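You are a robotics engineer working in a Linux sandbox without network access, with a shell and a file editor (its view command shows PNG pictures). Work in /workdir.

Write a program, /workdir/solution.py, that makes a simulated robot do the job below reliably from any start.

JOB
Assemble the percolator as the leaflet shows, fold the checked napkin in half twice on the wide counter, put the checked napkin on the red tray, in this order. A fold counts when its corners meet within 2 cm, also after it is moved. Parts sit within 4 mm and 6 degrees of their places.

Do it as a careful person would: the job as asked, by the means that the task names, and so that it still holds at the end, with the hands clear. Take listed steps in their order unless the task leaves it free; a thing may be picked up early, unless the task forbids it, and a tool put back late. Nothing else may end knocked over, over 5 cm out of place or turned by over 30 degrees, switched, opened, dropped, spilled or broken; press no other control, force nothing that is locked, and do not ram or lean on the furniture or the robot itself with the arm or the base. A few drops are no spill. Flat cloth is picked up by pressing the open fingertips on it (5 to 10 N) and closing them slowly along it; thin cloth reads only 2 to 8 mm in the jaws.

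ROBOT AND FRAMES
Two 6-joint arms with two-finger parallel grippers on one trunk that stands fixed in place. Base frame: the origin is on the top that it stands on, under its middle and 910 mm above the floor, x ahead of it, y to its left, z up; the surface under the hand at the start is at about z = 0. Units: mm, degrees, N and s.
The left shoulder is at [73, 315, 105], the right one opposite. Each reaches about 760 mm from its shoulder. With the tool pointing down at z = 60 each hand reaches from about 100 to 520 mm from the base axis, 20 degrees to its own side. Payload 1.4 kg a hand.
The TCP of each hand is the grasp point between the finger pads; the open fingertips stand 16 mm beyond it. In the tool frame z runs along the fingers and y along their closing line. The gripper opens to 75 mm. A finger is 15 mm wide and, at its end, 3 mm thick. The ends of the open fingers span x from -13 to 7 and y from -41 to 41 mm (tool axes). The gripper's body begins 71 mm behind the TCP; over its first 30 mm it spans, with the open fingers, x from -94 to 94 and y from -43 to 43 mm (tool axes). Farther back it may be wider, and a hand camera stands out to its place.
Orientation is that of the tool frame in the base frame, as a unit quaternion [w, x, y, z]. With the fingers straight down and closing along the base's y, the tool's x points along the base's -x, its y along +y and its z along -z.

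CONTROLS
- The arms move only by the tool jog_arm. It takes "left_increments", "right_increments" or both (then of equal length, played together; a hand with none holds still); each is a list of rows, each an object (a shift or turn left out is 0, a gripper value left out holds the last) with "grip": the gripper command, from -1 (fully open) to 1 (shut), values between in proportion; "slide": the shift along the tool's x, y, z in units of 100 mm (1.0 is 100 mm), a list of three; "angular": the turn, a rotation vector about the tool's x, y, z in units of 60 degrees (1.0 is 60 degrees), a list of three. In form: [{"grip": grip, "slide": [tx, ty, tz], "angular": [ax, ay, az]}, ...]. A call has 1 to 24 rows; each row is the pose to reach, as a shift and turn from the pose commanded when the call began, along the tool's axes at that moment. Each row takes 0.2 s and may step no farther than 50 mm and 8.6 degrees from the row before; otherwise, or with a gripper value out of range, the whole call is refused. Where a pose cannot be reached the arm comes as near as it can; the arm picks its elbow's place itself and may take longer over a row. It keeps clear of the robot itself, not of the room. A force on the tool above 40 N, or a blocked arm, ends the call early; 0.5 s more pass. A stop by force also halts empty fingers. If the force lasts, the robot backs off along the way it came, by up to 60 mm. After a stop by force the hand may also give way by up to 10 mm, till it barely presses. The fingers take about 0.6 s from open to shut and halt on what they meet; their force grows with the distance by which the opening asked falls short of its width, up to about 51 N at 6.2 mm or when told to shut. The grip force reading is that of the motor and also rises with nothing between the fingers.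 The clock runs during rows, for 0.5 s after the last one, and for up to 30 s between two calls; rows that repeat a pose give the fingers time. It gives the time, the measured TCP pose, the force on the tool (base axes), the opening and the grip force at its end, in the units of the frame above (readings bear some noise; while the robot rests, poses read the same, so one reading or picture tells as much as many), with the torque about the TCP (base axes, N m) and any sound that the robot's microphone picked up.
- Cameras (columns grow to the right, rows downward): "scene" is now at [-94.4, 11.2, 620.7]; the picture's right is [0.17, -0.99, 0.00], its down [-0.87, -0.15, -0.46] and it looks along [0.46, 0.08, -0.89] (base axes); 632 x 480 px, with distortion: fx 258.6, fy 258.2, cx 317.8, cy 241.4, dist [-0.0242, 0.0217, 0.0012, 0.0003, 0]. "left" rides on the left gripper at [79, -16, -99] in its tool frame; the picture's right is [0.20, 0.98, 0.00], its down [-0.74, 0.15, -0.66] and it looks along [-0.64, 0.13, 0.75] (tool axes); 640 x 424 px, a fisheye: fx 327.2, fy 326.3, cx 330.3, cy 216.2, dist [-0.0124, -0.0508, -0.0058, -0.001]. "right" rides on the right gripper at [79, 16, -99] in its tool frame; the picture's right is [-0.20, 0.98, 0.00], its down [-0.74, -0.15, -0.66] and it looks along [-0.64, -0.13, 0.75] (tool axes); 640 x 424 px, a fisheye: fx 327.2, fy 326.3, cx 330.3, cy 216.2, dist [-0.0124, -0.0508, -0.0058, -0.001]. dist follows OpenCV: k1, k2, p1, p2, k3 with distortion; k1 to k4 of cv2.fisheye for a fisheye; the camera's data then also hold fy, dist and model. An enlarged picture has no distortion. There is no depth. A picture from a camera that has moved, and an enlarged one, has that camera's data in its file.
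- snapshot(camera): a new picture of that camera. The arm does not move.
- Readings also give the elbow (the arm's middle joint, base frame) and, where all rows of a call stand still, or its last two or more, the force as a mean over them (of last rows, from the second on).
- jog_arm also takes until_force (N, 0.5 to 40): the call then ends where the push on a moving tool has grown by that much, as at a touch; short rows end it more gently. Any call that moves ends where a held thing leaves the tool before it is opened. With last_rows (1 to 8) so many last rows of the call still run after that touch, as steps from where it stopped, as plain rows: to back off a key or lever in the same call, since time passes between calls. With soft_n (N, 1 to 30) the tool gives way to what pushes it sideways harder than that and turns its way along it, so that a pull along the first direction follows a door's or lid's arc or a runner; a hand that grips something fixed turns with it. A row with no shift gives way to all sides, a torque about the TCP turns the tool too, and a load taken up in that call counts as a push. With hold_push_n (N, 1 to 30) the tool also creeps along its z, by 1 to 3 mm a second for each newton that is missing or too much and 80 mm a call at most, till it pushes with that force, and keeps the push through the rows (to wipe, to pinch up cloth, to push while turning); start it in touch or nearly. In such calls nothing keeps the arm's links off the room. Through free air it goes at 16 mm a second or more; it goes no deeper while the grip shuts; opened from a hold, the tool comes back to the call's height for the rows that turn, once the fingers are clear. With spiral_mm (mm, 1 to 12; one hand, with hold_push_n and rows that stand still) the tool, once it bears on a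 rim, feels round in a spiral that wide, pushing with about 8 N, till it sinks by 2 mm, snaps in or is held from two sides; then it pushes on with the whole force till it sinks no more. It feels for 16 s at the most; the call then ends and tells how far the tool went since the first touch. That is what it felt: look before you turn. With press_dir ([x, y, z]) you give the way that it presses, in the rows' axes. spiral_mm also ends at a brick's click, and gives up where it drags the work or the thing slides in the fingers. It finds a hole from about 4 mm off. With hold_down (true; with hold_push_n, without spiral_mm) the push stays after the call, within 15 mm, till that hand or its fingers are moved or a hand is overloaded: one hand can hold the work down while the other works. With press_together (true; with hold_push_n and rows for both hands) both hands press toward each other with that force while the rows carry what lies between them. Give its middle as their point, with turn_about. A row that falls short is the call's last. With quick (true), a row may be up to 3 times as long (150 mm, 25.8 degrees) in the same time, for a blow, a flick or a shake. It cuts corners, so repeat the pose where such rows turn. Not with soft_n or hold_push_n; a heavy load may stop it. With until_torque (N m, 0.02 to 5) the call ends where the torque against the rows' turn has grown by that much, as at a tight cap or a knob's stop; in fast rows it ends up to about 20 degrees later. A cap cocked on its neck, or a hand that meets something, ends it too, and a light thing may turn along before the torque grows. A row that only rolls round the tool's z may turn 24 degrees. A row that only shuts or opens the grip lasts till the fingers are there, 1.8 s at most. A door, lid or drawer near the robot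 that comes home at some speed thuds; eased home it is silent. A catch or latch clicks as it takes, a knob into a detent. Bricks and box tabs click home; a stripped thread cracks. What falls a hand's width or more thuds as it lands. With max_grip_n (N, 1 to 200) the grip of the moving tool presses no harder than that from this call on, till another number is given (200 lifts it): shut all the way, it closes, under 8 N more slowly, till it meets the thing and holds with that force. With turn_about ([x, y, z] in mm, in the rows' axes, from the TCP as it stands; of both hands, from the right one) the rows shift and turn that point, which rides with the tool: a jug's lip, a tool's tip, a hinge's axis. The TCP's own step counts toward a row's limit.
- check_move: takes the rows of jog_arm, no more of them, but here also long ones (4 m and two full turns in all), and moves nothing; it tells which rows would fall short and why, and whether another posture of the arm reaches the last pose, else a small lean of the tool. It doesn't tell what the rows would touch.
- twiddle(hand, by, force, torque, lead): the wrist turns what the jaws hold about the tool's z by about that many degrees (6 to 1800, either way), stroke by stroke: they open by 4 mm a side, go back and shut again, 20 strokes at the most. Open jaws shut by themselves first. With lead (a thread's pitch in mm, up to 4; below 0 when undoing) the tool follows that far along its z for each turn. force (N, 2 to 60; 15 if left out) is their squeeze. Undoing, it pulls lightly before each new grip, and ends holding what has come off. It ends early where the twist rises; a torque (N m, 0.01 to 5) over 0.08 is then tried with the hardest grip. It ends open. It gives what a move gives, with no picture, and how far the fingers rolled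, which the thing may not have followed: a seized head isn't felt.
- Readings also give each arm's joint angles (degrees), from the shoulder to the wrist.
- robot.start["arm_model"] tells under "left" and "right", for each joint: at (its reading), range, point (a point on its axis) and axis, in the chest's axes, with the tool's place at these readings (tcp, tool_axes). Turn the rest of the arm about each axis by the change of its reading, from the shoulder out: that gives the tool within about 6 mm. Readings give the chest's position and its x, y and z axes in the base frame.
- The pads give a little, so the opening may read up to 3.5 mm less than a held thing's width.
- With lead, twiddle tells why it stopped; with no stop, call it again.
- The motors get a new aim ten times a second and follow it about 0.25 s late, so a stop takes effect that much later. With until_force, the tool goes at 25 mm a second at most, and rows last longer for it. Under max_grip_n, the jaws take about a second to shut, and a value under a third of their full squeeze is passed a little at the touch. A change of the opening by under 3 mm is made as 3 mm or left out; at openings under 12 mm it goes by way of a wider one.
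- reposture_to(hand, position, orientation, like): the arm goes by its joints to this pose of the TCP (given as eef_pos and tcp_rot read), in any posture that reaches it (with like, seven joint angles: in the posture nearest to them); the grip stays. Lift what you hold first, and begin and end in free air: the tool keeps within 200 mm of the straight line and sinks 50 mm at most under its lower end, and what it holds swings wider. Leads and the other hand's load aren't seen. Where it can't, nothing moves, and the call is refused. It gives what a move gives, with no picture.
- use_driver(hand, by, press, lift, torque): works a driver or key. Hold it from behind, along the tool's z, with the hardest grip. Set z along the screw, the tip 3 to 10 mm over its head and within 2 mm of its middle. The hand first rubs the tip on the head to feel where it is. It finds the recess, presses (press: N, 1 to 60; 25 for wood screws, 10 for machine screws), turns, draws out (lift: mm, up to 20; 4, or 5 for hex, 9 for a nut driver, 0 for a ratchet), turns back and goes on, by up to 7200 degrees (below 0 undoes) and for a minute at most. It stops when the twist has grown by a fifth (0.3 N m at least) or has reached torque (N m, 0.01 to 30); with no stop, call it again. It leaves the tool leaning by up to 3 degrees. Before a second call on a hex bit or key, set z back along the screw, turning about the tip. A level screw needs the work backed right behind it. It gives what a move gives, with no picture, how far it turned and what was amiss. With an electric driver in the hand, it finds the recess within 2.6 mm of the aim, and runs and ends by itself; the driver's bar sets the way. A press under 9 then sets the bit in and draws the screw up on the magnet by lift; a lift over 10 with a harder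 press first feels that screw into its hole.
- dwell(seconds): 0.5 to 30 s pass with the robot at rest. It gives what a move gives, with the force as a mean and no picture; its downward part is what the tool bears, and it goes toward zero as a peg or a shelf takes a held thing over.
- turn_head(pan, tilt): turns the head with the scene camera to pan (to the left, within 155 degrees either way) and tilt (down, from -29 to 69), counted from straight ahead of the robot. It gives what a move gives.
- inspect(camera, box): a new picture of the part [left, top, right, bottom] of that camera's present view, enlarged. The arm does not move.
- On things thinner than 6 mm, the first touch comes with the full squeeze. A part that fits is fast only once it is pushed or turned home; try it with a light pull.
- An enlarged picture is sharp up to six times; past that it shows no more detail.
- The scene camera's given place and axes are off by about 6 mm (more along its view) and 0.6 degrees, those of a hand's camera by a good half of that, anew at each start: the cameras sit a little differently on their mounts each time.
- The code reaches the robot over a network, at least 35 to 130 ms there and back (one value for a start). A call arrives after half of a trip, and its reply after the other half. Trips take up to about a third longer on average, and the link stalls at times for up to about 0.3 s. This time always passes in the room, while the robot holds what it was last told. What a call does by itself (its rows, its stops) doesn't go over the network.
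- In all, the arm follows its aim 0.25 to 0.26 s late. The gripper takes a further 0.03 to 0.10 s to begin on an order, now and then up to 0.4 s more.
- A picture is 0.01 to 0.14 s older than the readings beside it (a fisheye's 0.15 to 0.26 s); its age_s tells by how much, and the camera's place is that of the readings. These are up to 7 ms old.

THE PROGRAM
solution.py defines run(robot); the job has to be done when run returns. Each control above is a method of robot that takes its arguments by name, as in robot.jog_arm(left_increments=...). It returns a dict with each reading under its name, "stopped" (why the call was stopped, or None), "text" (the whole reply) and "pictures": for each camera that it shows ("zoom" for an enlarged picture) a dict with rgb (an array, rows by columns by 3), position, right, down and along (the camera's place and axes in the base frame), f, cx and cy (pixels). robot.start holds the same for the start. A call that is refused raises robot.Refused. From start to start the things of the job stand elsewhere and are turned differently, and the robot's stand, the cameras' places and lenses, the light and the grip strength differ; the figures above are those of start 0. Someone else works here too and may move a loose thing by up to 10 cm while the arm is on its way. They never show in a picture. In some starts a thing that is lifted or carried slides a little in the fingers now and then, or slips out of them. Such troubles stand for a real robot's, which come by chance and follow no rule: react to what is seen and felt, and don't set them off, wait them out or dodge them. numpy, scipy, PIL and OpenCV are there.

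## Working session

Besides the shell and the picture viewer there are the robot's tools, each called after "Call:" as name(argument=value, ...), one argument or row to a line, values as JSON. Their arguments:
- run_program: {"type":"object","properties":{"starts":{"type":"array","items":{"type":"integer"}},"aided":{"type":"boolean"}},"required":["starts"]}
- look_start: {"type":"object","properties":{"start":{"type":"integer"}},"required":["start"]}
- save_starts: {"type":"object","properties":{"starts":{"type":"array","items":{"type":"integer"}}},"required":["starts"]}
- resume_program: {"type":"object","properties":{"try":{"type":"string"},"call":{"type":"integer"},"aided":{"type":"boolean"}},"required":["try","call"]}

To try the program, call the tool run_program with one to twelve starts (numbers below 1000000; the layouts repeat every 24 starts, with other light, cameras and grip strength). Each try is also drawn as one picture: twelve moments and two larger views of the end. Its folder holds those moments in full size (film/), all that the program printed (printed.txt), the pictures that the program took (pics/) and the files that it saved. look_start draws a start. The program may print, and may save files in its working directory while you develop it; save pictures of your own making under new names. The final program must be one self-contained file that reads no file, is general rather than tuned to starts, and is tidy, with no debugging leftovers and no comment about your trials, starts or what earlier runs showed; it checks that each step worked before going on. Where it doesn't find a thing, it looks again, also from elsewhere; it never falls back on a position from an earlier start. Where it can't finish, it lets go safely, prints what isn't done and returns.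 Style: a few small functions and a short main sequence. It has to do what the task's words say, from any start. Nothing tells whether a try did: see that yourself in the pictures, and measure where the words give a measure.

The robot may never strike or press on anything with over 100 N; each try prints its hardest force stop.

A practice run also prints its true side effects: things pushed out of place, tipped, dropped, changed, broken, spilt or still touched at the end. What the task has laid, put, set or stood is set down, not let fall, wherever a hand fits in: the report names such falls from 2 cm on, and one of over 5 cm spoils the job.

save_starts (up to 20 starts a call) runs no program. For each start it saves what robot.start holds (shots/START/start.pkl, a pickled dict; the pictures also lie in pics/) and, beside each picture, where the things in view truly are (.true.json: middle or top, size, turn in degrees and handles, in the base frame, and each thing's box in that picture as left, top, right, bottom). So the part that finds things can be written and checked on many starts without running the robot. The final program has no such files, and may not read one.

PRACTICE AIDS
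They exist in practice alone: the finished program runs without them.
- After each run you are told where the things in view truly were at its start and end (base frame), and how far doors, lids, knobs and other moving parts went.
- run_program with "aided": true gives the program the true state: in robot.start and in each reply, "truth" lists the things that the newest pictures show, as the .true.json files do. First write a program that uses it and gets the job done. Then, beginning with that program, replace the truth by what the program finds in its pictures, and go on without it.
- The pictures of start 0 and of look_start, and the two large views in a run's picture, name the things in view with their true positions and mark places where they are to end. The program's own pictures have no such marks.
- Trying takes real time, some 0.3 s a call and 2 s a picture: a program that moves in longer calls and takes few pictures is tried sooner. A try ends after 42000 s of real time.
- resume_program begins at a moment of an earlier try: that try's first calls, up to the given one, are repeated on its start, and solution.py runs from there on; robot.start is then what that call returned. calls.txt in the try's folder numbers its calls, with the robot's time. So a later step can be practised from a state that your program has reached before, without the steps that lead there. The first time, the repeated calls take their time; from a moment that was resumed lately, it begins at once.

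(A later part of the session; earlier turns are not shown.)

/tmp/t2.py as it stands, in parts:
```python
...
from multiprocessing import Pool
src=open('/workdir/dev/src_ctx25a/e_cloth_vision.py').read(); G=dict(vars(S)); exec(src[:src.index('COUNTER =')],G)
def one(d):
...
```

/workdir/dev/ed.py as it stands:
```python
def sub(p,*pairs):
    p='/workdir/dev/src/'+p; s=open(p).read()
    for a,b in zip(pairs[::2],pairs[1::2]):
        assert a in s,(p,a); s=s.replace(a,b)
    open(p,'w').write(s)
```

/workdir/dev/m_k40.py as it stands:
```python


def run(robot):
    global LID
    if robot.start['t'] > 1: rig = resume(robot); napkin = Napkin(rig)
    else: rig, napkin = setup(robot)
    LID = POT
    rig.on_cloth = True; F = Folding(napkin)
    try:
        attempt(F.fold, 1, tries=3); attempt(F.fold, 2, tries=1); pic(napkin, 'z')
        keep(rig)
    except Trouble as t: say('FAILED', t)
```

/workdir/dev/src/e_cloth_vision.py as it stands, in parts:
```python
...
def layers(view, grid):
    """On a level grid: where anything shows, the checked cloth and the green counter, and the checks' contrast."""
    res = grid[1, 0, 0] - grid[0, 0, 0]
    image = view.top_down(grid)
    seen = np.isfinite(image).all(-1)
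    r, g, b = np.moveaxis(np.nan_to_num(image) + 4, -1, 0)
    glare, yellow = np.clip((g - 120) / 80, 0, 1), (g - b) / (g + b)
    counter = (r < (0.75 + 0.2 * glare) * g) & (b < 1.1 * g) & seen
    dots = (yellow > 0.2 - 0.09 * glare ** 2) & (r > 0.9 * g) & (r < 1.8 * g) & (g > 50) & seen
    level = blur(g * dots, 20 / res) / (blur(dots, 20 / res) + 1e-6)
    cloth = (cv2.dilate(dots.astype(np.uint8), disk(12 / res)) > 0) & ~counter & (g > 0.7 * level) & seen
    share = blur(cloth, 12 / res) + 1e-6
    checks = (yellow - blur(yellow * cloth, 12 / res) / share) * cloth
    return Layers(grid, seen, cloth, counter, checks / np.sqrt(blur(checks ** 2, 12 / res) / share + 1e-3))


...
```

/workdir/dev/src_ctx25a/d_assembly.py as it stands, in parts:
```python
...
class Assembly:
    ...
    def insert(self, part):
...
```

View /workdir/pics/m.png

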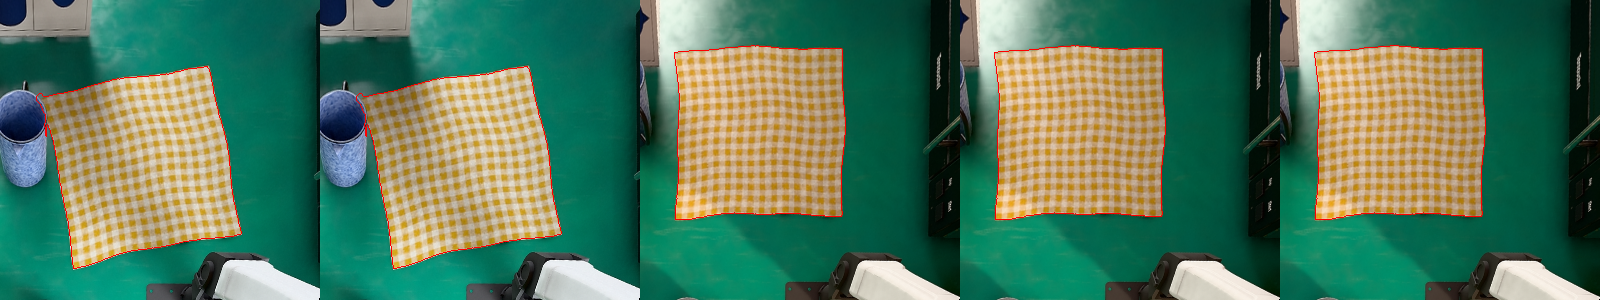

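```bash
cd /workdir && python3 - <<'E'
import sys; sys.path.insert(0,'dev')
from ed import sub
sub('e_cloth_vision.py',"& ~counter & (g > 0.7 * level) & seen","& ~counter & (g > 0.7 * level) & (b < 1.2 * g)")
E
python3 dev/build.py dev/m_k40.py; python3 /tmp/t2.py 2>&1 | tail -3
```

```text
1846 lines
[341.3 340.6 338.5 339.4] [6.1 4.8 5.6 5.4] [330. 331. 328. 331.] [357. 354. 353. 354.]
4.7 5.3
2.7 3.5
```

Call:
run_program(
  starts=[205,214,194,145,164,177,171,148,154,158,162,165],
  aided=true,
)

```text
start 205: the program ran to its end; ended at 308 s after 232 calls; force stops 0; side effects: none; picture: runs/169_start205/film.png
truly, at the start (base frame, mm): percolator middle [338.0, 90.0, 58.0], turned 171.0 degrees; pump stem middle [395.0, 305.0, 56.0], turned -78.0 degrees; coil spring middle [327.0, 356.0, 12.0], turned -78.0 degrees; coffee strainer middle [375.0, 429.0, 22.0], turned -78.0 degrees; spreader disc middle [245.0, 402.0, 10.0], turned -78.0 degrees; percolator lid middle [279.0, 283.0, 24.0], turned -78.0 degrees; checked napkin middle [426.0, -171.0, 0.0], its own corners [[266.0, 22.0, 1.0], [237.0, -320.0, 1.0], [577.0, -355.0, 1.0], [606.0, -14.0, 1.0]], 100% lying open; wide counter top [400.0, 70.0, 0.0], turned -90.0 degrees; red tray top [324.0, 351.0, 4.0], turned -78.0 degrees; microwave door middle [481.0, -493.0, 144.0], turned to 0.0 degrees (shut 0.0, open 100.0); red tray middle [324.0, 351.0, 6.0], turned -78.0 degrees; microwave time dial middle [236.0, -468.0, 149.0], turned to 0.0 degrees (shut 0.0, open 330.0); microwave stop button middle [258.0, -477.0, 47.0], slid to -0.0 (shut 0.0, open 2.0); microwave start button middle [214.0, -477.0, 47.0], slid to -0.0 (shut 0.0, open 2.0); orange t-shirt middle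 [195.0, 794.0, 2.0], its own corners (two of the hem, then the upper outer ends) [[362.0, 1025.0, 2.0], [29.0, 1025.0, 2.0], [-57.0, 679.0, 3.0], [447.0, 679.0, 3.0]], the middle of its top edge [195.0, 591.0, 2.0], 100% lying open; microwave turntable middle [472.0, -663.0, 49.0], turned to 0.0 degrees (shut 0.0, open 90.0)
truly, at the end (base frame, mm): percolator middle [338.0, 90.0, 58.0], turned 171.0 degrees; pump stem middle [395.0, 305.0, 56.0], turned -78.0 degrees; coil spring middle [327.0, 356.0, 12.0], turned -78.0 degrees; coffee strainer middle [375.0, 429.0, 22.0], turned -78.0 degrees; spreader disc middle [245.0, 402.0, 10.0], turned -78.0 degrees; percolator lid middle [279.0, 283.0, 24.0], turned -78.0 degrees; checked napkin middle [283.0, -172.0, 3.0], its own corners [[474.0, -206.0, 1.0], [133.0, -237.0, 1.0], [98.0, -250.0, 1.0], [440.0, -279.0, 1.0]], 57% lying open; wide counter top [400.0, 70.0, 0.0], turned -90.0 degrees; red tray top [324.0, 351.0, 4.0], turned -78.0 degrees; microwave door middle [481.0, -493.0, 144.0], turned to 0.0 degrees (shut 0.0, open 100.0); microwave stop button middle [258.0, -477.0, 47.0], slid to -0.0 (shut 0.0, open 2.0); microwave time dial middle [236.0, -468.0, 149.0], turned to 0.0 degrees (shut 0.0, open 330.0); microwave start button middle [214.0, -477.0, 47.0], slid to -0.0 (shut 0.0, open 2.0); red tray middle [324.0, 351.0, 6.0], turned -78.0 degrees; microwave turntable middle [472.0, -663.0, 49.0], turned to 0.0 degrees (shut 0.0, open 90.0); percolator leaflet middle [655.0, 279.0, 133.0], turned -92.0 degrees
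truly, parts that move: microwave door turns from 0 (shut) to 100 (open) degrees: 0 at the start, 0 to 0 on the way, 0 at the end; microwave time dial turns from 0 (shut) to 330 (open) degrees: 0 at the start, 0 to 0 on the way, 0 at the end; microwave stop button slides from 0 (shut) to 2 (open) mm: -0 at the start, -0 to -0 on the way, -0 at the end; microwave start button slides from 0 (shut) to 2 (open) mm: -0 at the start, -0 to -0 on the way, -0 at the end; microwave turntable turns from 0 (shut) to 90 (open) degrees: 0 at the start, 0 to 0 on the way, 0 at the end; toaster cancel button slides from 0 (shut) to 2 (open) mm: -0 at the start, -0 to -0 on the way, -0 at the end; toaster browning dial turns from 0 (shut) to 250 (open) degrees: 100 at the start, 100 to 100 on the way, 100 at the end
Trying again: the fingers miss the middle of the napkin
Trying again: the fingers miss the middle of the napkin

start 214: the program ran to its end; ended at 408 s after 330 calls; force stops 0; side effects: none; picture: runs/169_start214/film.png
truly, at the start (base frame, mm): percolator middle [402.0, 104.0, 58.0], turned -158.0 degrees; pump stem middle [337.0, 450.0, 56.0], turned 35.0 degrees; coil spring middle [316.0, 368.0, 12.0], turned 35.0 degrees; coffee strainer middle [230.0, 383.0, 22.0], turned 35.0 degrees; spreader disc middle [305.0, 275.0, 10.0], turned 35.0 degrees; percolator lid middle [403.0, 352.0, 24.0], turned 35.0 degrees; checked napkin middle [356.0, -162.0, 0.0], its own corners [[171.0, 7.0, 1.0], [190.0, -336.0, 1.0], [531.0, -324.0, 1.0], [513.0, 19.0, 1.0]], 100% lying open; wide counter top [400.0, 70.0, 0.0], turned -90.0 degrees; red tray top [322.0, 367.0, 4.0], turned 35.0 degrees; microwave door middle [481.0, -493.0, 144.0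], turned to 0.0 degrees (shut 0.0, open 100.0); red tray middle [322.0, 367.0, 6.0], turned 35.0 degrees; microwave time dial middle [236.0, -468.0, 149.0], turned to 0.0 degrees (shut 0.0, open 330.0); microwave stop button middle [258.0, -477.0, 47.0], slid to -0.0 (shut 0.0, open 2.0); microwave start button middle [214.0, -477.0, 47.0], slid to -0.0 (shut 0.0, open 2.0); orange t-shirt middle [195.0, 794.0, 2.0], its own corners (two of the hem, then the upper outer ends) [[362.0, 1025.0, 2.0], [29.0, 1025.0, 2.0], [-57.0, 679.0, 3.0], [447.0, 679.0, 3.0]], the middle of its top edge [195.0, 591.0, 2.0], 100% lying open; microwave turntable middle [472.0, -663.0, 49.0], turned to 0.0 degrees (shut 0.0, open 90.0)
truly, at the end (base frame, mm): percolator middle [402.0, 104.0, 58.0], turned -158.0 degrees; pump stem middle [337.0, 450.0, 56.0], turned 35.0 degrees; coil spring middle [316.0, 368.0, 12.0], turned 35.0 degrees; coffee strainer middle [230.0, 383.0, 22.0], turned 35.0 degrees; spreader disc middle [305.0, 275.0, 10.0], turned 35.0 degrees; percolator lid middle [403.0, 352.0, 24.0], turned 35.0 degrees; checked napkin middle [348.0, -108.0, 8.0], its own corners [[315.0, -201.0, 20.0], [319.0, -201.0, 1.0], [308.0, -198.0, 1.0], [311.0, -189.0, 20.0]], 23% lying open; wide counter top [400.0, 70.0, 0.0], turned -90.0 degrees; red tray top [322.0, 367.0, 4.0], turned 35.0 degrees; microwave time dial middle [236.0, -468.0, 149.0], turned to 0.0 degrees (shut 0.0, open 330.0); microwave door middle [481.0, -493.0, 144.0], turned to 0.0 degrees (shut 0.0, open 100.0); microwave stop button middle [258.0, -477.0, 47.0], slid to -0.0 (shut 0.0, open 2.0); microwave start button middle [214.0, -477.0, 47.0], slid to -0.0 (shut 0.0, open 2.0); red tray middle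 [322.0, 367.0, 6.0], turned 35.0 degrees; glass dish middle [425.0, -678.0, 296.0], turned 180.0 degrees
truly, parts that move: microwave door turns from 0 (shut) to 100 (open) degrees: 0 at the start, 0 to 0 on the way, 0 at the end; microwave time dial turns from 0 (shut) to 330 (open) degrees: 0 at the start, 0 to 0 on the way, 0 at the end; microwave stop button slides from 0 (shut) to 2 (open) mm: -0 at the start, -0 to -0 on the way, -0 at the end; microwave start button slides from 0 (shut) to 2 (open) mm: -0 at the start, -0 to -0 on the way, -0 at the end; microwave turntable turns from 0 (shut) to 90 (open) degrees: 0 at the start, 0 to 0 on the way, 0 at the end; toaster cancel button slides from 0 (shut) to 2 (open) mm: -0 at the start, -0 to -0 on the way, -0 at the end; toaster browning dial turns from 0 (shut) to 250 (open) degrees: 100 at the start, 100 to 100 on the way, 100 at the end

start 194: the program ran to its end; ended at 313 s after 254 calls; force stops 0; side effects: none; picture: runs/169_start194/film.png
truly, at the start (base frame, mm): percolator middle [431.0, 58.0, 58.0], turned 157.0 degrees; pump stem middle [255.0, 235.0, 56.0], turned 179.0 degrees; coil spring middle [320.0, 289.0, 12.0], turned 179.0 degrees; coffee strainer middle [381.0, 226.0, 22.0], turned 179.0 degrees; spreader disc middle [383.0, 358.0, 10.0], turned 179.0 degrees; percolator lid middle [259.0, 353.0, 24.0], turned 179.0 degrees; checked napkin middle [412.0, -269.0, 0.0], its own corners [[240.0, -87.0, 1.0], [234.0, -430.0, 1.0], [575.0, -442.0, 1.0], [582.0, -100.0, 1.0]], 100% lying open; wide counter top [400.0, 20.0, 0.0], turned -90.0 degrees; red tray top [316.0, 294.0, 4.0], turned 179.0 degrees; red tray middle [316.0, 294.0, 6.0], turned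 179.0 degrees; microwave door middle [481.0, -543.0, 144.0], turned to 0.0 degrees (shut 0.0, open 100.0); microwave time dial middle [236.0, -518.0, 149.0], turned to 0.0 degrees (shut 0.0, open 330.0); microwave stop button middle [258.0, -527.0, 47.0], slid to -0.0 (shut 0.0, open 2.0); microwave start button middle [214.0, -527.0, 47.0], slid to -0.0 (shut 0.0, open 2.0); percolator leaflet middle [741.0, 104.0, 133.0], turned -89.0 degrees; splint basket middle [630.0, 630.0, 43.0], turned -180.0 degrees
truly, at the end (base frame, mm): percolator middle [431.0, 58.0, 58.0], turned 157.0 degrees; pump stem middle [255.0, 235.0, 56.0], turned 179.0 degrees; coil spring middle [320.0, 289.0, 12.0], turned 179.0 degrees; coffee strainer middle [381.0, 226.0, 22.0], turned 179.0 degrees; spreader disc middle [383.0, 358.0, 10.0], turned 179.0 degrees; percolator lid middle [259.0, 353.0, 24.0], turned 179.0 degrees; checked napkin middle [342.0, -232.0, 4.0], its own corners [[268.0, -301.0, 4.0], [260.0, -313.0, 1.0], [254.0, -308.0, 2.0], [267.0, -300.0, 11.0]], 28% lying open; wide counter top [400.0, 20.0, 0.0], turned -90.0 degrees; red tray top [316.0, 294.0, 4.0], turned 179.0 degrees; microwave time dial middle [236.0, -518.0, 149.0], turned to 0.0 degrees (shut 0.0, open 330.0); microwave door middle [481.0, -543.0, 144.0], turned to 0.0 degrees (shut 0.0, open 100.0); red tray middle [316.0, 294.0, 6.0], turned 179.0 degrees; microwave stop button middle [258.0, -527.0, 47.0], slid to -0.0 (shut 0.0, open 2.0); microwave start button middle [214.0, -527.0, 47.0], slid to -0.0 (shut 0.0, open 2.0); glass dish middle [425.0, -728.0, 296.0], turned 180.0 degrees
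truly, parts that move: microwave door turns from 0 (shut) to 100 (open) degrees: 0 at the start, 0 to 0 on the way, 0 at the end; microwave time dial turns from 0 (shut) to 330 (open) degrees: 0 at the start, 0 to 0 on the way, 0 at the end; microwave stop button slides from 0 (shut) to 2 (open) mm: -0 at the start, -0 to -0 on the way, -0 at the end; microwave start button slides from 0 (shut) to 2 (open) mm: -0 at the start, -0 to -0 on the way, -0 at the end; microwave turntable turns from 0 (shut) to 90 (open) degrees: 0 at the start, 0 to 0 on the way, 0 at the end; toaster cancel button slides from 0 (shut) to 2 (open) mm: -0 at the start, -0 to -0 on the way, -0 at the end; toaster browning dial turns from 0 (shut) to 250 (open) degrees: 100 at the start, 100 to 100 on the way, 100 at the end

start 145: the program ran to its end; ended at 342 s after 279 calls; force stops 0; side effects: none; picture: runs/169_start145/film.png
truly, at the start (base frame, mm): percolator middle [271.0, 50.0, 58.0], turned -2.0 degrees; pump stem middle [380.0, 369.0, 56.0], turned 3.0 degrees; coil spring middle [319.0, 310.0, 12.0], turned 3.0 degrees; coffee strainer middle [254.0, 368.0, 22.0], turned 3.0 degrees; spreader disc middle [261.0, 237.0, 10.0], turned 3.0 degrees; percolator lid middle [385.0, 251.0, 24.0], turned 3.0 degrees; checked napkin middle [390.0, -229.0, 0.0], its own corners [[187.0, -82.0, 1.0], [245.0, -421.0, 1.0], [583.0, -370.0, 1.0], [525.0, -31.0, 1.0]], 100% lying open; wide counter top [400.0, 20.0, 0.0], turned -90.0 degrees; red tray top [324.0, 306.0, 4.0], turned 3.0 degrees; red tray middle [324.0, 306.0, 6.0], turned 3.0 degrees; microwave door middle [481.0, -543.0, 144.0], turned to 0.0 degrees (shut 0.0, open 100.0); microwave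 time dial middle [236.0, -518.0, 149.0], turned to 0.0 degrees (shut 0.0, open 330.0); microwave stop button middle [258.0, -527.0, 47.0], slid to -0.0 (shut 0.0, open 2.0); microwave start button middle [214.0, -527.0, 47.0], slid to -0.0 (shut 0.0, open 2.0); percolator leaflet middle [699.0, 154.0, 133.0], turned -96.0 degrees; splint basket middle [630.0, 630.0, 43.0], turned -180.0 degrees
truly, at the end (base frame, mm): percolator middle [271.0, 50.0, 58.0], turned -2.0 degrees; pump stem middle [380.0, 369.0, 56.0], turned 3.0 degrees; coil spring middle [319.0, 310.0, 12.0], turned 3.0 degrees; coffee strainer middle [254.0, 368.0, 22.0], turned 3.0 degrees; spreader disc middle [261.0, 237.0, 10.0], turned 3.0 degrees; percolator lid middle [385.0, 251.0, 24.0], turned 3.0 degrees; checked napkin middle [355.0, -204.0, 4.0], its own corners [[280.0, -285.0, 10.0], [292.0, -288.0, 1.0], [277.0, -289.0, 2.0], [292.0, -288.0, 10.0]], 28% lying open; wide counter top [400.0, 20.0, 0.0], turned -90.0 degrees; red tray top [324.0, 306.0, 4.0], turned 3.0 degrees; microwave time dial middle [236.0, -518.0, 149.0], turned to 0.0 degrees (shut 0.0, open 330.0); microwave door middle [481.0, -543.0, 144.0], turned to 0.0 degrees (shut 0.0, open 100.0); red tray middle [324.0, 306.0, 6.0], turned 3.0 degrees; microwave stop button middle [258.0, -527.0, 47.0], slid to -0.0 (shut 0.0, open 2.0); microwave start button middle [214.0, -527.0, 47.0], slid to -0.0 (shut 0.0, open 2.0); glass dish middle [425.0, -728.0, 296.0], turned 180.0 degrees
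truly, parts that move: microwave door turns from 0 (shut) to 100 (open) degrees: 0 at the start, 0 to 0 on the way, 0 at the end; microwave time dial turns from 0 (shut) to 330 (open) degrees: 0 at the start, 0 to 0 on the way, 0 at the end; microwave stop button slides from 0 (shut) to 2 (open) mm: -0 at the start, -0 to -0 on the way, -0 at the end; microwave start button slides from 0 (shut) to 2 (open) mm: -0 at the start, -0 to -0 on the way, -0 at the end; microwave turntable turns from 0 (shut) to 90 (open) degrees: 0 at the start, 0 to 0 on the way, 0 at the end; toaster cancel button slides from 0 (shut) to 2 (open) mm: -0 at the start, -0 to -0 on the way, -0 at the end; toaster browning dial turns from 0 (shut) to 250 (open) degrees: 100 at the start, 100 to 100 on the way, 100 at the end; back bar stool seat turns from -90 (shut) to 90 (open) degrees: 0 at the start, 0 to 0 on the way, 0 at the end

start 164: the program ran to its end; ended at 304 s after 232 calls; force stops 0; side effects: none; picture: runs/169_start164/film.png
truly, at the start (base frame, mm): percolator middle [371.0, 115.0, 58.0], turned -5.0 degrees; pump stem middle [443.0, 285.0, 56.0], turned -95.0 degrees; coil spring middle [392.0, 354.0, 12.0], turned -95.0 degrees; coffee strainer middle [459.0, 410.0, 22.0], turned -95.0 degrees; spreader disc middle [328.0, 421.0, 10.0], turned -95.0 degrees; percolator lid middle [325.0, 297.0, 24.0], turned -95.0 degrees; checked napkin middle [362.0, -205.0, 0.0], its own corners [[216.0, -2.0, 1.0], [164.0, -341.0, 1.0], [500.0, -399.0, 1.0], [553.0, -60.0, 1.0]], 100% lying open; wide counter top [400.0, 70.0, 0.0], turned -90.0 degrees; red tray top [388.0, 350.0, 4.0], turned -95.0 degrees; red tray middle [388.0, 350.0, 6.0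], turned -95.0 degrees; microwave door middle [481.0, -493.0, 144.0], turned to 0.0 degrees (shut 0.0, open 100.0); microwave time dial middle [236.0, -468.0, 149.0], turned to 0.0 degrees (shut 0.0, open 330.0); microwave stop button middle [258.0, -477.0, 47.0], slid to -0.0 (shut 0.0, open 2.0); microwave start button middle [214.0, -477.0, 47.0], slid to -0.0 (shut 0.0, open 2.0); percolator leaflet middle [692.0, 249.0, 133.0], turned -83.0 degrees; microwave turntable middle [472.0, -663.0, 49.0], turned to 0.0 degrees (shut 0.0, open 90.0)
truly, at the end (base frame, mm): percolator middle [371.0, 115.0, 58.0], turned -5.0 degrees; pump stem middle [443.0, 285.0, 56.0], turned -95.0 degrees; coil spring middle [392.0, 354.0, 12.0], turned -95.0 degrees; coffee strainer middle [459.0, 410.0, 22.0], turned -95.0 degrees; spreader disc middle [328.0, 421.0, 10.0], turned -95.0 degrees; percolator lid middle [325.0, 297.0, 24.0], turned -95.0 degrees; checked napkin middle [303.0, -205.0, 4.0], its own corners [[233.0, -281.0, 12.0], [226.0, -282.0, 1.0], [219.0, -281.0, 1.0], [235.0, -283.0, 12.0]], 28% lying open; wide counter top [400.0, 70.0, 0.0], turned -90.0 degrees; red tray top [388.0, 350.0, 4.0], turned -95.0 degrees; microwave time dial middle [236.0, -468.0, 149.0], turned to 0.0 degrees (shut 0.0, open 330.0); microwave door middle [481.0, -493.0, 144.0], turned to 0.0 degrees (shut 0.0, open 100.0); microwave stop button middle [258.0, -477.0, 47.0], slid to -0.0 (shut 0.0, open 2.0); microwave start button middle [214.0, -477.0, 47.0], slid to -0.0 (shut 0.0, open 2.0); red tray middle [388.0, 350.0, 6.0], turned -95.0 degrees; glass dish middle [425.0, -678.0, 296.0], turned 180.0 degrees
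truly, parts that move: microwave door turns from 0 (shut) to 100 (open) degrees: 0 at the start, 0 to 0 on the way, 0 at the end; microwave time dial turns from 0 (shut) to 330 (open) degrees: 0 at the start, 0 to 0 on the way, 0 at the end; microwave stop button slides from 0 (shut) to 2 (open) mm: -0 at the start, -0 to -0 on the way, -0 at the end; microwave start button slides from 0 (shut) to 2 (open) mm: -0 at the start, -0 to -0 on the way, -0 at the end; microwave turntable turns from 0 (shut) to 90 (open) degrees: 0 at the start, 0 to 0 on the way, 0 at the end; toaster cancel button slides from 0 (shut) to 2 (open) mm: -0 at the start, -0 to -0 on the way, -0 at the end; toaster browning dial turns from 0 (shut) to 250 (open) degrees: 100 at the start, 100 to 100 on the way, 100 at the end; toaster lever slides from 0 (shut) to 76 (open) mm: -0 at the start, -0 to -0 on the way, -0 at the end

start 177: the program ran to its end; ended at 313 s after 245 calls; force stops 0; side effects: none; picture: runs/169_start177/film.png
truly, at the start (base frame, mm): percolator middle [412.0, 113.0, 58.0], turned 174.0 degrees; pump stem middle [229.0, 399.0, 56.0], turned 104.0 degrees; coil spring middle [299.0, 351.0, 12.0], turned 104.0 degrees; coffee strainer middle [253.0, 276.0, 22.0], turned 104.0 degrees; spreader disc middle [381.0, 307.0, 10.0], turned 104.0 degrees; percolator lid middle [344.0, 426.0, 24.0], turned 104.0 degrees; checked napkin middle [390.0, -178.0, 0.0], its own corners [[193.0, -23.0, 1.0], [237.0, -364.0, 1.0], [577.0, -326.0, 1.0], [533.0, 14.0, 1.0]], 100% lying open; wide counter top [400.0, 70.0, 0.0], turned -90.0 degrees; red tray top [301.0, 355.0, 4.0], turned 104.0 degrees; microwave door middle [481.0, -493.0, 144.0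], turned to 0.0 degrees (shut 0.0, open 100.0); red tray middle [301.0, 355.0, 6.0], turned 104.0 degrees; microwave time dial middle [236.0, -468.0, 149.0], turned to 0.0 degrees (shut 0.0, open 330.0); microwave stop button middle [258.0, -477.0, 47.0], slid to -0.0 (shut 0.0, open 2.0); microwave start button middle [214.0, -477.0, 47.0], slid to -0.0 (shut 0.0, open 2.0); orange t-shirt middle [195.0, 794.0, 2.0], its own corners (two of the hem, then the upper outer ends) [[362.0, 1025.0, 2.0], [29.0, 1025.0, 2.0], [-57.0, 679.0, 3.0], [447.0, 679.0, 3.0]], the middle of its top edge [195.0, 591.0, 2.0], 100% lying open; microwave turntable middle [472.0, -663.0, 49.0], turned to 0.0 degrees (shut 0.0, open 90.0)
truly, at the end (base frame, mm): percolator middle [412.0, 113.0, 58.0], turned 174.0 degrees; pump stem middle [229.0, 399.0, 56.0], turned 104.0 degrees; coil spring middle [299.0, 351.0, 12.0], turned 104.0 degrees; coffee strainer middle [253.0, 276.0, 22.0], turned 104.0 degrees; spreader disc middle [381.0, 307.0, 10.0], turned 104.0 degrees; percolator lid middle [344.0, 426.0, 24.0], turned 104.0 degrees; checked napkin middle [356.0, -205.0, 3.0], its own corners [[291.0, -288.0, 4.0], [291.0, -296.0, 1.0], [284.0, -291.0, 2.0], [293.0, -292.0, 12.0]], 28% lying open; wide counter top [400.0, 70.0, 0.0], turned -90.0 degrees; red tray top [301.0, 355.0, 4.0], turned 104.0 degrees; microwave time dial middle [236.0, -468.0, 149.0], turned to 0.0 degrees (shut 0.0, open 330.0); microwave door middle [481.0, -493.0, 144.0], turned to 0.0 degrees (shut 0.0, open 100.0); microwave stop button middle [258.0, -477.0, 47.0], slid to -0.0 (shut 0.0, open 2.0); red tray middle [301.0, 355.0, 6.0], turned 104.0 degrees; glass dish middle [425.0, -678.0, 296.0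], turned 180.0 degrees; microwave start button middle [214.0, -477.0, 47.0], slid to -0.0 (shut 0.0, open 2.0)
truly, parts that move: microwave door turns from 0 (shut) to 100 (open) degrees: 0 at the start, 0 to 0 on the way, 0 at the end; microwave time dial turns from 0 (shut) to 330 (open) degrees: 0 at the start, 0 to 0 on the way, 0 at the end; microwave stop button slides from 0 (shut) to 2 (open) mm: -0 at the start, -0 to -0 on the way, -0 at the end; microwave start button slides from 0 (shut) to 2 (open) mm: -0 at the start, -0 to -0 on the way, -0 at the end; microwave turntable turns from 0 (shut) to 90 (open) degrees: 0 at the start, 0 to 0 on the way, 0 at the end; toaster cancel button slides from 0 (shut) to 2 (open) mm: -0 at the start, -0 to -0 on the way, -0 at the end; toaster browning dial turns from 0 (shut) to 250 (open) degrees: 100 at the start, 100 to 100 on the way, 100 at the end

start 171: the program ran to its end; ended at 242 s after 195 calls; force stops 0; side effects: gingham napkin is still touched; picture: runs/169_start171/film.png
truly, at the start (base frame, mm): percolator middle [441.0, 120.0, 58.0], turned -131.0 degrees; pump stem middle [281.0, 349.0, 56.0], turned -178.0 degrees; coffee strainer middle [407.0, 349.0, 22.0], turned -178.0 degrees; spreader disc middle [402.0, 480.0, 10.0], turned -178.0 degrees; percolator lid middle [278.0, 467.0, 24.0], turned -178.0 degrees; checked napkin middle [392.0, -166.0, 0.0], its own corners [[164.0, -63.0, 1.0], [288.0, -384.0, 1.0], [609.0, -266.0, 1.0], [486.0, 54.0, 1.0]], 100% lying open; wide counter top [400.0, 70.0, 0.0], turned -90.0 degrees; red tray top [339.0, 412.0, 4.0], turned -178.0 degrees; red tray middle [339.0, 412.0, 6.0], turned -178.0 degrees; microwave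 door middle [481.0, -493.0, 144.0], turned to 0.0 degrees (shut 0.0, open 100.0); microwave time dial middle [236.0, -468.0, 149.0], turned to 0.0 degrees (shut 0.0, open 330.0); microwave stop button middle [258.0, -477.0, 47.0], slid to -0.0 (shut 0.0, open 2.0); microwave start button middle [214.0, -477.0, 47.0], slid to -0.0 (shut 0.0, open 2.0); orange t-shirt middle [195.0, 794.0, 2.0], its own corners (two of the hem, then the upper outer ends) [[362.0, 1025.0, 2.0], [29.0, 1025.0, 2.0], [-57.0, 679.0, 3.0], [447.0, 679.0, 3.0]], the middle of its top edge [195.0, 591.0, 2.0], 100% lying open; microwave turntable middle [472.0, -663.0, 49.0], turned to 0.0 degrees (shut 0.0, open 90.0)
truly, at the end (base frame, mm): percolator middle [441.0, 120.0, 58.0], turned -131.0 degrees; pump stem middle [281.0, 349.0, 56.0], turned -178.0 degrees; coffee strainer middle [407.0, 349.0, 22.0], turned -178.0 degrees; spreader disc middle [402.0, 480.0, 10.0], turned -178.0 degrees; percolator lid middle [278.0, 467.0, 24.0], turned -178.0 degrees; checked napkin middle [302.0, -166.0, 6.0], its own corners [[443.0, -215.0, 45.0], [146.0, -256.0, 1.0], [136.0, -252.0, 2.0], [443.0, -215.0, 35.0]], 49% lying open; wide counter top [400.0, 70.0, 0.0], turned -90.0 degrees; red tray top [339.0, 412.0, 4.0], turned -178.0 degrees; microwave door middle [481.0, -493.0, 144.0], turned to 0.0 degrees (shut 0.0, open 100.0); microwave stop button middle [258.0, -477.0, 47.0], slid to -0.0 (shut 0.0, open 2.0); microwave time dial middle [236.0, -468.0, 149.0], turned to 0.0 degrees (shut 0.0, open 330.0); microwave start button middle [214.0, -477.0, 47.0], slid to -0.0 (shut 0.0, open 2.0); microwave turntable middle [472.0, -663.0, 49.0], turned to 0.0 degrees (shut 0.0, open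 90.0)
truly, parts that move: microwave door turns from 0 (shut) to 100 (open) degrees: 0 at the start, 0 to 0 on the way, 0 at the end; microwave time dial turns from 0 (shut) to 330 (open) degrees: 0 at the start, 0 to 0 on the way, 0 at the end; microwave stop button slides from 0 (shut) to 2 (open) mm: -0 at the start, -0 to -0 on the way, -0 at the end; microwave start button slides from 0 (shut) to 2 (open) mm: -0 at the start, -0 to -0 on the way, -0 at the end; microwave turntable turns from 0 (shut) to 90 (open) degrees: 0 at the start, 0 to 0 on the way, 0 at the end; toaster cancel button slides from 0 (shut) to 2 (open) mm: -0 at the start, -0 to -0 on the way, -0 at the end; toaster browning dial turns from 0 (shut) to 250 (open) degrees: 100 at the start, 100 to 100 on the way, 100 at the end

start 148: the program ran to its end; ended at 280 s after 219 calls; force stops 0; side effects: none; picture: runs/169_start148/film.png
truly, at the start (base frame, mm): percolator middle [410.0, 139.0, 58.0], turned -155.0 degrees; pump stem middle [406.0, 322.0, 56.0], turned -88.0 degrees; coil spring middle [348.0, 385.0, 12.0], turned -88.0 degrees; coffee strainer middle [408.0, 449.0, 22.0], turned -88.0 degrees; spreader disc middle [276.0, 445.0, 10.0], turned -88.0 degrees; percolator lid middle [288.0, 321.0, 24.0], turned -88.0 degrees; checked napkin middle [375.0, -202.0, 0.0], its own corners [[186.0, -38.0, 1.0], [214.0, -380.0, 1.0], [555.0, -359.0, 1.0], [527.0, -17.0, 1.0]], 100% lying open; wide counter top [400.0, 20.0, 0.0], turned -90.0 degrees; red tray top [344.0, 381.0, 4.0], turned -88.0 degrees; red tray middle [344.0, 381.0, 6.0], turned -88.0 degrees; microwave door middle [481.0, -543.0, 144.0], turned to 0.0 degrees (shut 0.0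, open 100.0); orange t-shirt middle [195.0, 744.0, 2.0], its own corners (two of the hem, then the upper outer ends) [[362.0, 975.0, 2.0], [29.0, 975.0, 2.0], [-57.0, 629.0, 3.0], [447.0, 629.0, 3.0]], the middle of its top edge [195.0, 541.0, 2.0], 100% lying open; microwave time dial middle [236.0, -518.0, 149.0], turned to 0.0 degrees (shut 0.0, open 330.0); microwave stop button middle [258.0, -527.0, 47.0], slid to -0.0 (shut 0.0, open 2.0); microwave start button middle [214.0, -527.0, 47.0], slid to -0.0 (shut 0.0, open 2.0); microwave turntable middle [472.0, -713.0, 49.0], turned to 0.0 degrees (shut 0.0, open 90.0)
truly, at the end (base frame, mm): percolator middle [410.0, 139.0, 58.0], turned -155.0 degrees; pump stem middle [406.0, 322.0, 56.0], turned -88.0 degrees; coil spring middle [348.0, 385.0, 12.0], turned -88.0 degrees; coffee strainer middle [408.0, 449.0, 22.0], turned -88.0 degrees; spreader disc middle [276.0, 445.0, 10.0], turned -88.0 degrees; percolator lid middle [288.0, 321.0, 24.0], turned -88.0 degrees; checked napkin middle [328.0, -171.0, 4.0], its own corners [[249.0, -242.0, 4.0], [255.0, -251.0, 1.0], [252.0, -251.0, 2.0], [249.0, -237.0, 12.0]], 25% lying open; wide counter top [400.0, 20.0, 0.0], turned -90.0 degrees; red tray top [344.0, 381.0, 4.0], turned -88.0 degrees; microwave time dial middle [236.0, -518.0, 149.0], turned to 0.0 degrees (shut 0.0, open 330.0); microwave door middle [481.0, -543.0, 144.0], turned to 0.0 degrees (shut 0.0, open 100.0); red tray middle [344.0, 381.0, 6.0], turned -88.0 degrees; microwave stop button middle [258.0, -527.0, 47.0], slid to -0.0 (shut 0.0, open 2.0); microwave start button middle [214.0, -527.0, 47.0], slid to -0.0 (shut 0.0, open 2.0)
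truly, parts that move: microwave door turns from 0 (shut) to 100 (open) degrees: 0 at the start, 0 to 0 on the way, 0 at the end; microwave time dial turns from 0 (shut) to 330 (open) degrees: 0 at the start, 0 to 0 on the way, 0 at the end; microwave stop button slides from 0 (shut) to 2 (open) mm: -0 at the start, -0 to -0 on the way, -0 at the end; microwave start button slides from 0 (shut) to 2 (open) mm: -0 at the start, -0 to -0 on the way, -0 at the end; microwave turntable turns from 0 (shut) to 90 (open) degrees: 0 at the start, 0 to 0 on the way, 0 at the end; toaster cancel button slides from 0 (shut) to 2 (open) mm: -0 at the start, -0 to -0 on the way, -0 at the end; toaster browning dial turns from 0 (shut) to 250 (open) degrees: 100 at the start, 100 to 100 on the way, 100 at the end

start 154: the program ran to its end; ended at 274 s after 214 calls; force stops 0; side effects: none; picture: runs/169_start154/film.png
truly, at the start (base frame, mm): percolator middle [355.0, 202.0, 58.0], turned 6.0 degrees; pump stem middle [195.0, 376.0, 56.0], turned 176.0 degrees; coil spring middle [263.0, 428.0, 12.0], turned 176.0 degrees; coffee strainer middle [320.0, 362.0, 22.0], turned 176.0 degrees; spreader disc middle [329.0, 494.0, 10.0], turned 176.0 degrees; percolator lid middle [205.0, 494.0, 24.0], turned 176.0 degrees; checked napkin middle [373.0, -142.0, 0.0], its own corners [[209.0, 47.0, 1.0], [188.0, -295.0, 1.0], [529.0, -323.0, 1.0], [550.0, 19.0, 1.0]], 100% lying open; wide counter top [400.0, 120.0, 0.0], turned -90.0 degrees; red tray top [259.0, 432.0, 4.0], turned 176.0 degrees; microwave door middle [481.0, -443.0, 144.0], turned to 0.0 degrees (shut 0.0, open 100.0); microwave stop button middle [258.0, -427.0, 47.0], slid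 to -0.0 (shut 0.0, open 2.0); red tray middle [259.0, 432.0, 6.0], turned 176.0 degrees; microwave start button middle [214.0, -427.0, 47.0], slid to -0.0 (shut 0.0, open 2.0); orange t-shirt middle [195.0, 844.0, 2.0], its own corners (two of the hem, then the upper outer ends) [[362.0, 1075.0, 2.0], [29.0, 1075.0, 2.0], [-57.0, 729.0, 3.0], [447.0, 729.0, 3.0]], the middle of its top edge [195.0, 641.0, 2.0], 100% lying open; microwave turntable middle [472.0, -614.0, 49.0], turned to 0.0 degrees (shut 0.0, open 90.0); toaster cancel button middle [-10.0, -445.0, 38.0], slid to -0.0 (shut 0.0, open 2.0)
truly, at the end (base frame, mm): percolator middle [355.0, 202.0, 58.0], turned 6.0 degrees; pump stem middle [195.0, 376.0, 56.0], turned 176.0 degrees; coil spring middle [263.0, 428.0, 12.0], turned 176.0 degrees; coffee strainer middle [320.0, 362.0, 22.0], turned 176.0 degrees; spreader disc middle [329.0, 494.0, 10.0], turned 176.0 degrees; percolator lid middle [205.0, 494.0, 24.0], turned 176.0 degrees; checked napkin middle [299.0, -185.0, 6.0], its own corners [[222.0, -246.0, 13.0], [223.0, -259.0, 1.0], [215.0, -254.0, 2.0], [235.0, -246.0, 9.0]], 25% lying open; wide counter top [400.0, 120.0, 0.0], turned -90.0 degrees; red tray top [259.0, 432.0, 4.0], turned 176.0 degrees; microwave time dial middle [236.0, -418.0, 149.0], turned to 0.0 degrees (shut 0.0, open 330.0); microwave door middle [481.0, -443.0, 144.0], turned to 0.0 degrees (shut 0.0, open 100.0); glass dish middle [425.0, -628.0, 296.0], turned 180.0 degrees; microwave stop button middle [258.0, -427.0, 47.0], slid to -0.0 (shut 0.0, open 2.0); microwave start button middle [214.0, -427.0, 47.0], slid to -0.0 (shut 0.0, open 2.0); percolator leaflet middle [606.0, 335.0, 133.0], turned -104.0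 degrees; red tray middle [259.0, 432.0, 6.0], turned 176.0 degrees
truly, parts that move: microwave door turns from 0 (shut) to 100 (open) degrees: 0 at the start, 0 to 0 on the way, 0 at the end; microwave stop button slides from 0 (shut) to 2 (open) mm: -0 at the start, -0 to -0 on the way, -0 at the end; microwave start button slides from 0 (shut) to 2 (open) mm: -0 at the start, -0 to -0 on the way, -0 at the end; microwave turntable turns from 0 (shut) to 90 (open) degrees: 0 at the start, 0 to 0 on the way, 0 at the end; toaster cancel button slides from 0 (shut) to 2 (open) mm: -0 at the start, -0 to -0 on the way, -0 at the end; microwave time dial turns from 0 (shut) to 330 (open) degrees: 0 at the start, 0 to 0 on the way, 0 at the end; toaster browning dial turns from 0 (shut) to 250 (open) degrees: 100 at the start, 100 to 100 on the way, 100 at the end; back bar stool seat turns from -90 (shut) to 90 (open) degrees: 0 at the start, 0 to 0 on the way, 0 at the end

start 158: the program ran to its end; ended at 254 s after 212 calls; force stops 0; side effects: none; picture: runs/169_start158/film.png
truly, at the start (base frame, mm): percolator middle [438.0, 12.0, 58.0], turned 94.0 degrees; pump stem middle [498.0, 330.0, 56.0], turned 14.0 degrees; coil spring middle [449.0, 260.0, 12.0], turned 14.0 degrees; coffee strainer middle [374.0, 305.0, 22.0], turned 14.0 degrees; spreader disc middle [406.0, 177.0, 10.0], turned 14.0 degrees; percolator lid middle [524.0, 215.0, 24.0], turned 14.0 degrees; checked napkin middle [421.0, -301.0, 0.0], its own corners [[258.0, -111.0, 1.0], [235.0, -453.0, 1.0], [575.0, -483.0, 1.0], [599.0, -141.0, 1.0]], 100% lying open; wide counter top [400.0, -30.0, 0.0], turned -90.0 degrees; red tray top [454.0, 257.0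, 4.0], turned 14.0 degrees; red tray middle [454.0, 257.0, 6.0], turned 14.0 degrees; microwave door middle [481.0, -593.0, 144.0], turned to 0.0 degrees (shut 0.0, open 100.0); microwave time dial middle [236.0, -568.0, 149.0], turned to 0.0 degrees (shut 0.0, open 330.0); microwave stop button middle [258.0, -577.0, 47.0], slid to -0.0 (shut 0.0, open 2.0); microwave start button middle [214.0, -577.0, 47.0], slid to -0.0 (shut 0.0, open 2.0); splint basket middle [630.0, 580.0, 43.0], turned -180.0 degrees; percolator leaflet middle [737.0, -13.0, 133.0], turned -90.0 degrees
truly, at the end (base frame, mm): percolator middle [438.0, 12.0, 58.0], turned 94.0 degrees; pump stem middle [498.0, 330.0, 56.0], turned 14.0 degrees; coil spring middle [449.0, 260.0, 12.0], turned 14.0 degrees; coffee strainer middle [374.0, 305.0, 22.0], turned 14.0 degrees; spreader disc middle [406.0, 177.0, 10.0], turned 14.0 degrees; percolator lid middle [524.0, 215.0, 24.0], turned 14.0 degrees; checked napkin middle [342.0, -238.0, 3.0], its own corners [[171.0, -76.0, 1.0], [243.0, -411.0, 1.0], [462.0, -414.0, 1.0], [498.0, -77.0, 1.0]], 86% lying open; wide counter top [400.0, -30.0, 0.0], turned -90.0 degrees; red tray top [454.0, 257.0, 4.0], turned 14.0 degrees; microwave time dial middle [236.0, -568.0, 149.0], turned to 0.0 degrees (shut 0.0, open 330.0); red tray middle [454.0, 257.0, 6.0], turned 14.0 degrees; microwave door middle [481.0, -593.0, 144.0], turned to 0.0 degrees (shut 0.0, open 100.0); microwave stop button middle [258.0, -577.0, 47.0], slid to -0.0 (shut 0.0, open 2.0); microwave start button middle [214.0, -577.0, 47.0], slid to -0.0 (shut 0.0, open 2.0)
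truly, parts that move: microwave door turns from 0 (shut) to 100 (open) degrees: 0 at the start, 0 to 0 on the way, 0 at the end; microwave time dial turns from 0 (shut) to 330 (open) degrees: 0 at the start, 0 to 0 on the way, 0 at the end; microwave stop button slides from 0 (shut) to 2 (open) mm: -0 at the start, -0 to -0 on the way, -0 at the end; microwave start button slides from 0 (shut) to 2 (open) mm: -0 at the start, -0 to -0 on the way, -0 at the end; toaster cancel button slides from 0 (shut) to 2 (open) mm: -0 at the start, -0 to -0 on the way, -0 at the end; microwave turntable turns from 0 (shut) to 90 (open) degrees: 0 at the start, 0 to 0 on the way, 0 at the end
Trying again: the fingers miss the middle of the napkin
Trying again: the fingers miss the middle of the napkin

start 162: the program ran to its end; ended at 288 s after 221 calls; force stops 0; side effects: none; picture: runs/169_start162/film.png
truly, at the start (base frame, mm): percolator middle [439.0, 66.0, 58.0], turned 9.0 degrees; pump stem middle [260.0, 223.0, 56.0], turned -161.0 degrees; coil spring middle [303.0, 296.0, 12.0], turned -161.0 degrees; coffee strainer middle [381.0, 257.0, 22.0], turned -161.0 degrees; spreader disc middle [339.0, 382.0, 10.0], turned -161.0 degrees; percolator lid middle [224.0, 335.0, 24.0], turned -161.0 degrees; checked napkin middle [376.0, -256.0, 0.0], its own corners [[175.0, -107.0, 1.0], [229.0, -446.0, 1.0], [568.0, -398.0, 1.0], [513.0, -60.0, 1.0]], 100% lying open; wide counter top [400.0, 20.0, 0.0], turned -90.0 degrees; red tray top [297.0, 299.0, 4.0], turned -161.0 degrees; red tray middle [297.0, 299.0, 6.0], turned -161.0 degrees; microwave door middle [481.0, -543.0, 144.0], turned to 0.0 degrees (shut 0.0, open 100.0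); microwave time dial middle [236.0, -518.0, 149.0], turned to 0.0 degrees (shut 0.0, open 330.0); microwave stop button middle [258.0, -527.0, 47.0], slid to -0.0 (shut 0.0, open 2.0); percolator leaflet middle [680.0, 210.0, 133.0], turned -99.0 degrees; microwave start button middle [214.0, -527.0, 47.0], slid to -0.0 (shut 0.0, open 2.0); splint basket middle [630.0, 630.0, 43.0], turned -180.0 degrees
truly, at the end (base frame, mm): percolator middle [439.0, 66.0, 58.0], turned 9.0 degrees; pump stem middle [260.0, 223.0, 56.0], turned -161.0 degrees; coil spring middle [303.0, 296.0, 12.0], turned -161.0 degrees; coffee strainer middle [381.0, 257.0, 22.0], turned -161.0 degrees; spreader disc middle [339.0, 382.0, 10.0], turned -161.0 degrees; percolator lid middle [224.0, 335.0, 24.0], turned -161.0 degrees; checked napkin middle [344.0, -241.0, 5.0], its own corners [[256.0, -300.0, 3.0], [261.0, -297.0, 1.0], [252.0, -295.0, 1.0], [256.0, -303.0, 12.0]], 28% lying open; wide counter top [400.0, 20.0, 0.0], turned -90.0 degrees; red tray top [297.0, 299.0, 4.0], turned -161.0 degrees; microwave time dial middle [236.0, -518.0, 149.0], turned to 0.0 degrees (shut 0.0, open 330.0); microwave door middle [481.0, -543.0, 144.0], turned to 0.0 degrees (shut 0.0, open 100.0); red tray middle [297.0, 299.0, 6.0], turned -161.0 degrees; microwave stop button middle [258.0, -527.0, 47.0], slid to -0.0 (shut 0.0, open 2.0); microwave start button middle [214.0, -527.0, 47.0], slid to -0.0 (shut 0.0, open 2.0); glass dish middle [425.0, -728.0, 296.0], turned 180.0 degrees
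truly, parts that move: microwave door turns from 0 (shut) to 100 (open) degrees: 0 at the start, 0 to 0 on the way, 0 at the end; microwave time dial turns from 0 (shut) to 330 (open) degrees: 0 at the start, 0 to 0 on the way, 0 at the end; microwave stop button slides from 0 (shut) to 2 (open) mm: -0 at the start, -0 to -0 on the way, -0 at the end; microwave start button slides from 0 (shut) to 2 (open) mm: -0 at the start, -0 to -0 on the way, -0 at the end; microwave turntable turns from 0 (shut) to 90 (open) degrees: 0 at the start, 0 to 0 on the way, 0 at the end; toaster cancel button slides from 0 (shut) to 2 (open) mm: -0 at the start, -0 to -0 on the way, -0 at the end; toaster browning dial turns from 0 (shut) to 250 (open) degrees: 100 at the start, 100 to 100 on the way, 100 at the end

start 165: the program ran to its end; ended at 310 s after 239 calls; force stops 0; side effects: none; picture: runs/169_start165/film.png
truly, at the start (base frame, mm): percolator middle [325.0, 61.0, 58.0], turned -16.0 degrees; pump stem middle [387.0, 220.0, 56.0], turned -103.0 degrees; coil spring middle [347.0, 295.0, 12.0], turned -103.0 degrees; coffee strainer middle [421.0, 341.0, 22.0], turned -103.0 degrees; spreader disc middle [293.0, 371.0, 10.0], turned -103.0 degrees; percolator lid middle [273.0, 248.0, 24.0], turned -103.0 degrees; checked napkin middle [341.0, -267.0, 0.0], its own corners [[171.0, -83.0, 1.0], [161.0, -426.0, 1.0], [502.0, -443.0, 1.0], [512.0, -100.0, 1.0]], 100% lying open; wide counter top [400.0, -30.0, 0.0], turned -90.0 degrees; red tray top [342.0, 292.0, 4.0], turned -103.0 degrees; red tray middle [342.0, 292.0, 6.0], turned -103.0 degrees; microwave door middle [481.0, -593.0, 144.0], turned to 0.0 degrees (shut 0.0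, open 100.0); microwave time dial middle [236.0, -568.0, 149.0], turned to 0.0 degrees (shut 0.0, open 330.0); microwave stop button middle [258.0, -577.0, 47.0], slid to -0.0 (shut 0.0, open 2.0); microwave start button middle [214.0, -577.0, 47.0], slid to -0.0 (shut 0.0, open 2.0); percolator leaflet middle [683.0, 84.0, 133.0], turned -89.0 degrees; splint basket middle [630.0, 580.0, 43.0], turned -180.0 degrees
truly, at the end (base frame, mm): percolator middle [325.0, 61.0, 58.0], turned -16.0 degrees; pump stem middle [387.0, 220.0, 56.0], turned -103.0 degrees; coil spring middle [347.0, 295.0, 12.0], turned -103.0 degrees; coffee strainer middle [421.0, 341.0, 22.0], turned -103.0 degrees; spreader disc middle [293.0, 371.0, 10.0], turned -103.0 degrees; percolator lid middle [273.0, 248.0, 24.0], turned -103.0 degrees; checked napkin middle [352.0, -227.0, 5.0], its own corners [[280.0, -301.0, 7.0], [281.0, -310.0, 1.0], [278.0, -310.0, 2.0], [278.0, -302.0, 14.0]], 27% lying open; wide counter top [400.0, -30.0, 0.0], turned -90.0 degrees; red tray top [342.0, 292.0, 4.0], turned -103.0 degrees; microwave time dial middle [236.0, -568.0, 149.0], turned to 0.0 degrees (shut 0.0, open 330.0); red tray middle [342.0, 292.0, 6.0], turned -103.0 degrees; microwave door middle [481.0, -593.0, 144.0], turned to 0.0 degrees (shut 0.0, open 100.0); microwave stop button middle [258.0, -577.0, 47.0], slid to -0.0 (shut 0.0, open 2.0); microwave start button middle [214.0, -577.0, 47.0], slid to -0.0 (shut 0.0, open 2.0)
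truly, parts that move: microwave door turns from 0 (shut) to 100 (open) degrees: 0 at the start, 0 to 0 on the way, 0 at the end; microwave time dial turns from 0 (shut) to 330 (open) degrees: 0 at the start, 0 to 0 on the way, 0 at the end; microwave stop button slides from 0 (shut) to 2 (open) mm: -0 at the start, -0 to -0 on the way, -0 at the end; microwave start button slides from 0 (shut) to 2 (open) mm: -0 at the start, -0 to -0 on the way, -0 at the end; microwave turntable turns from 0 (shut) to 90 (open) degrees: 0 at the start, 0 to 0 on the way, 0 at the end; toaster lever slides from 0 (shut) to 76 (open) mm: -0 at the start, -0 to -0 on the way, -0 at the end; toaster cancel button slides from 0 (shut) to 2 (open) mm: -0 at the start, -0 to -0 on the way, -0 at the end; toaster browning dial turns from 0 (shut) to 250 (open) degrees: 100 at the start, 100 to 100 on the way, 100 at the end
```

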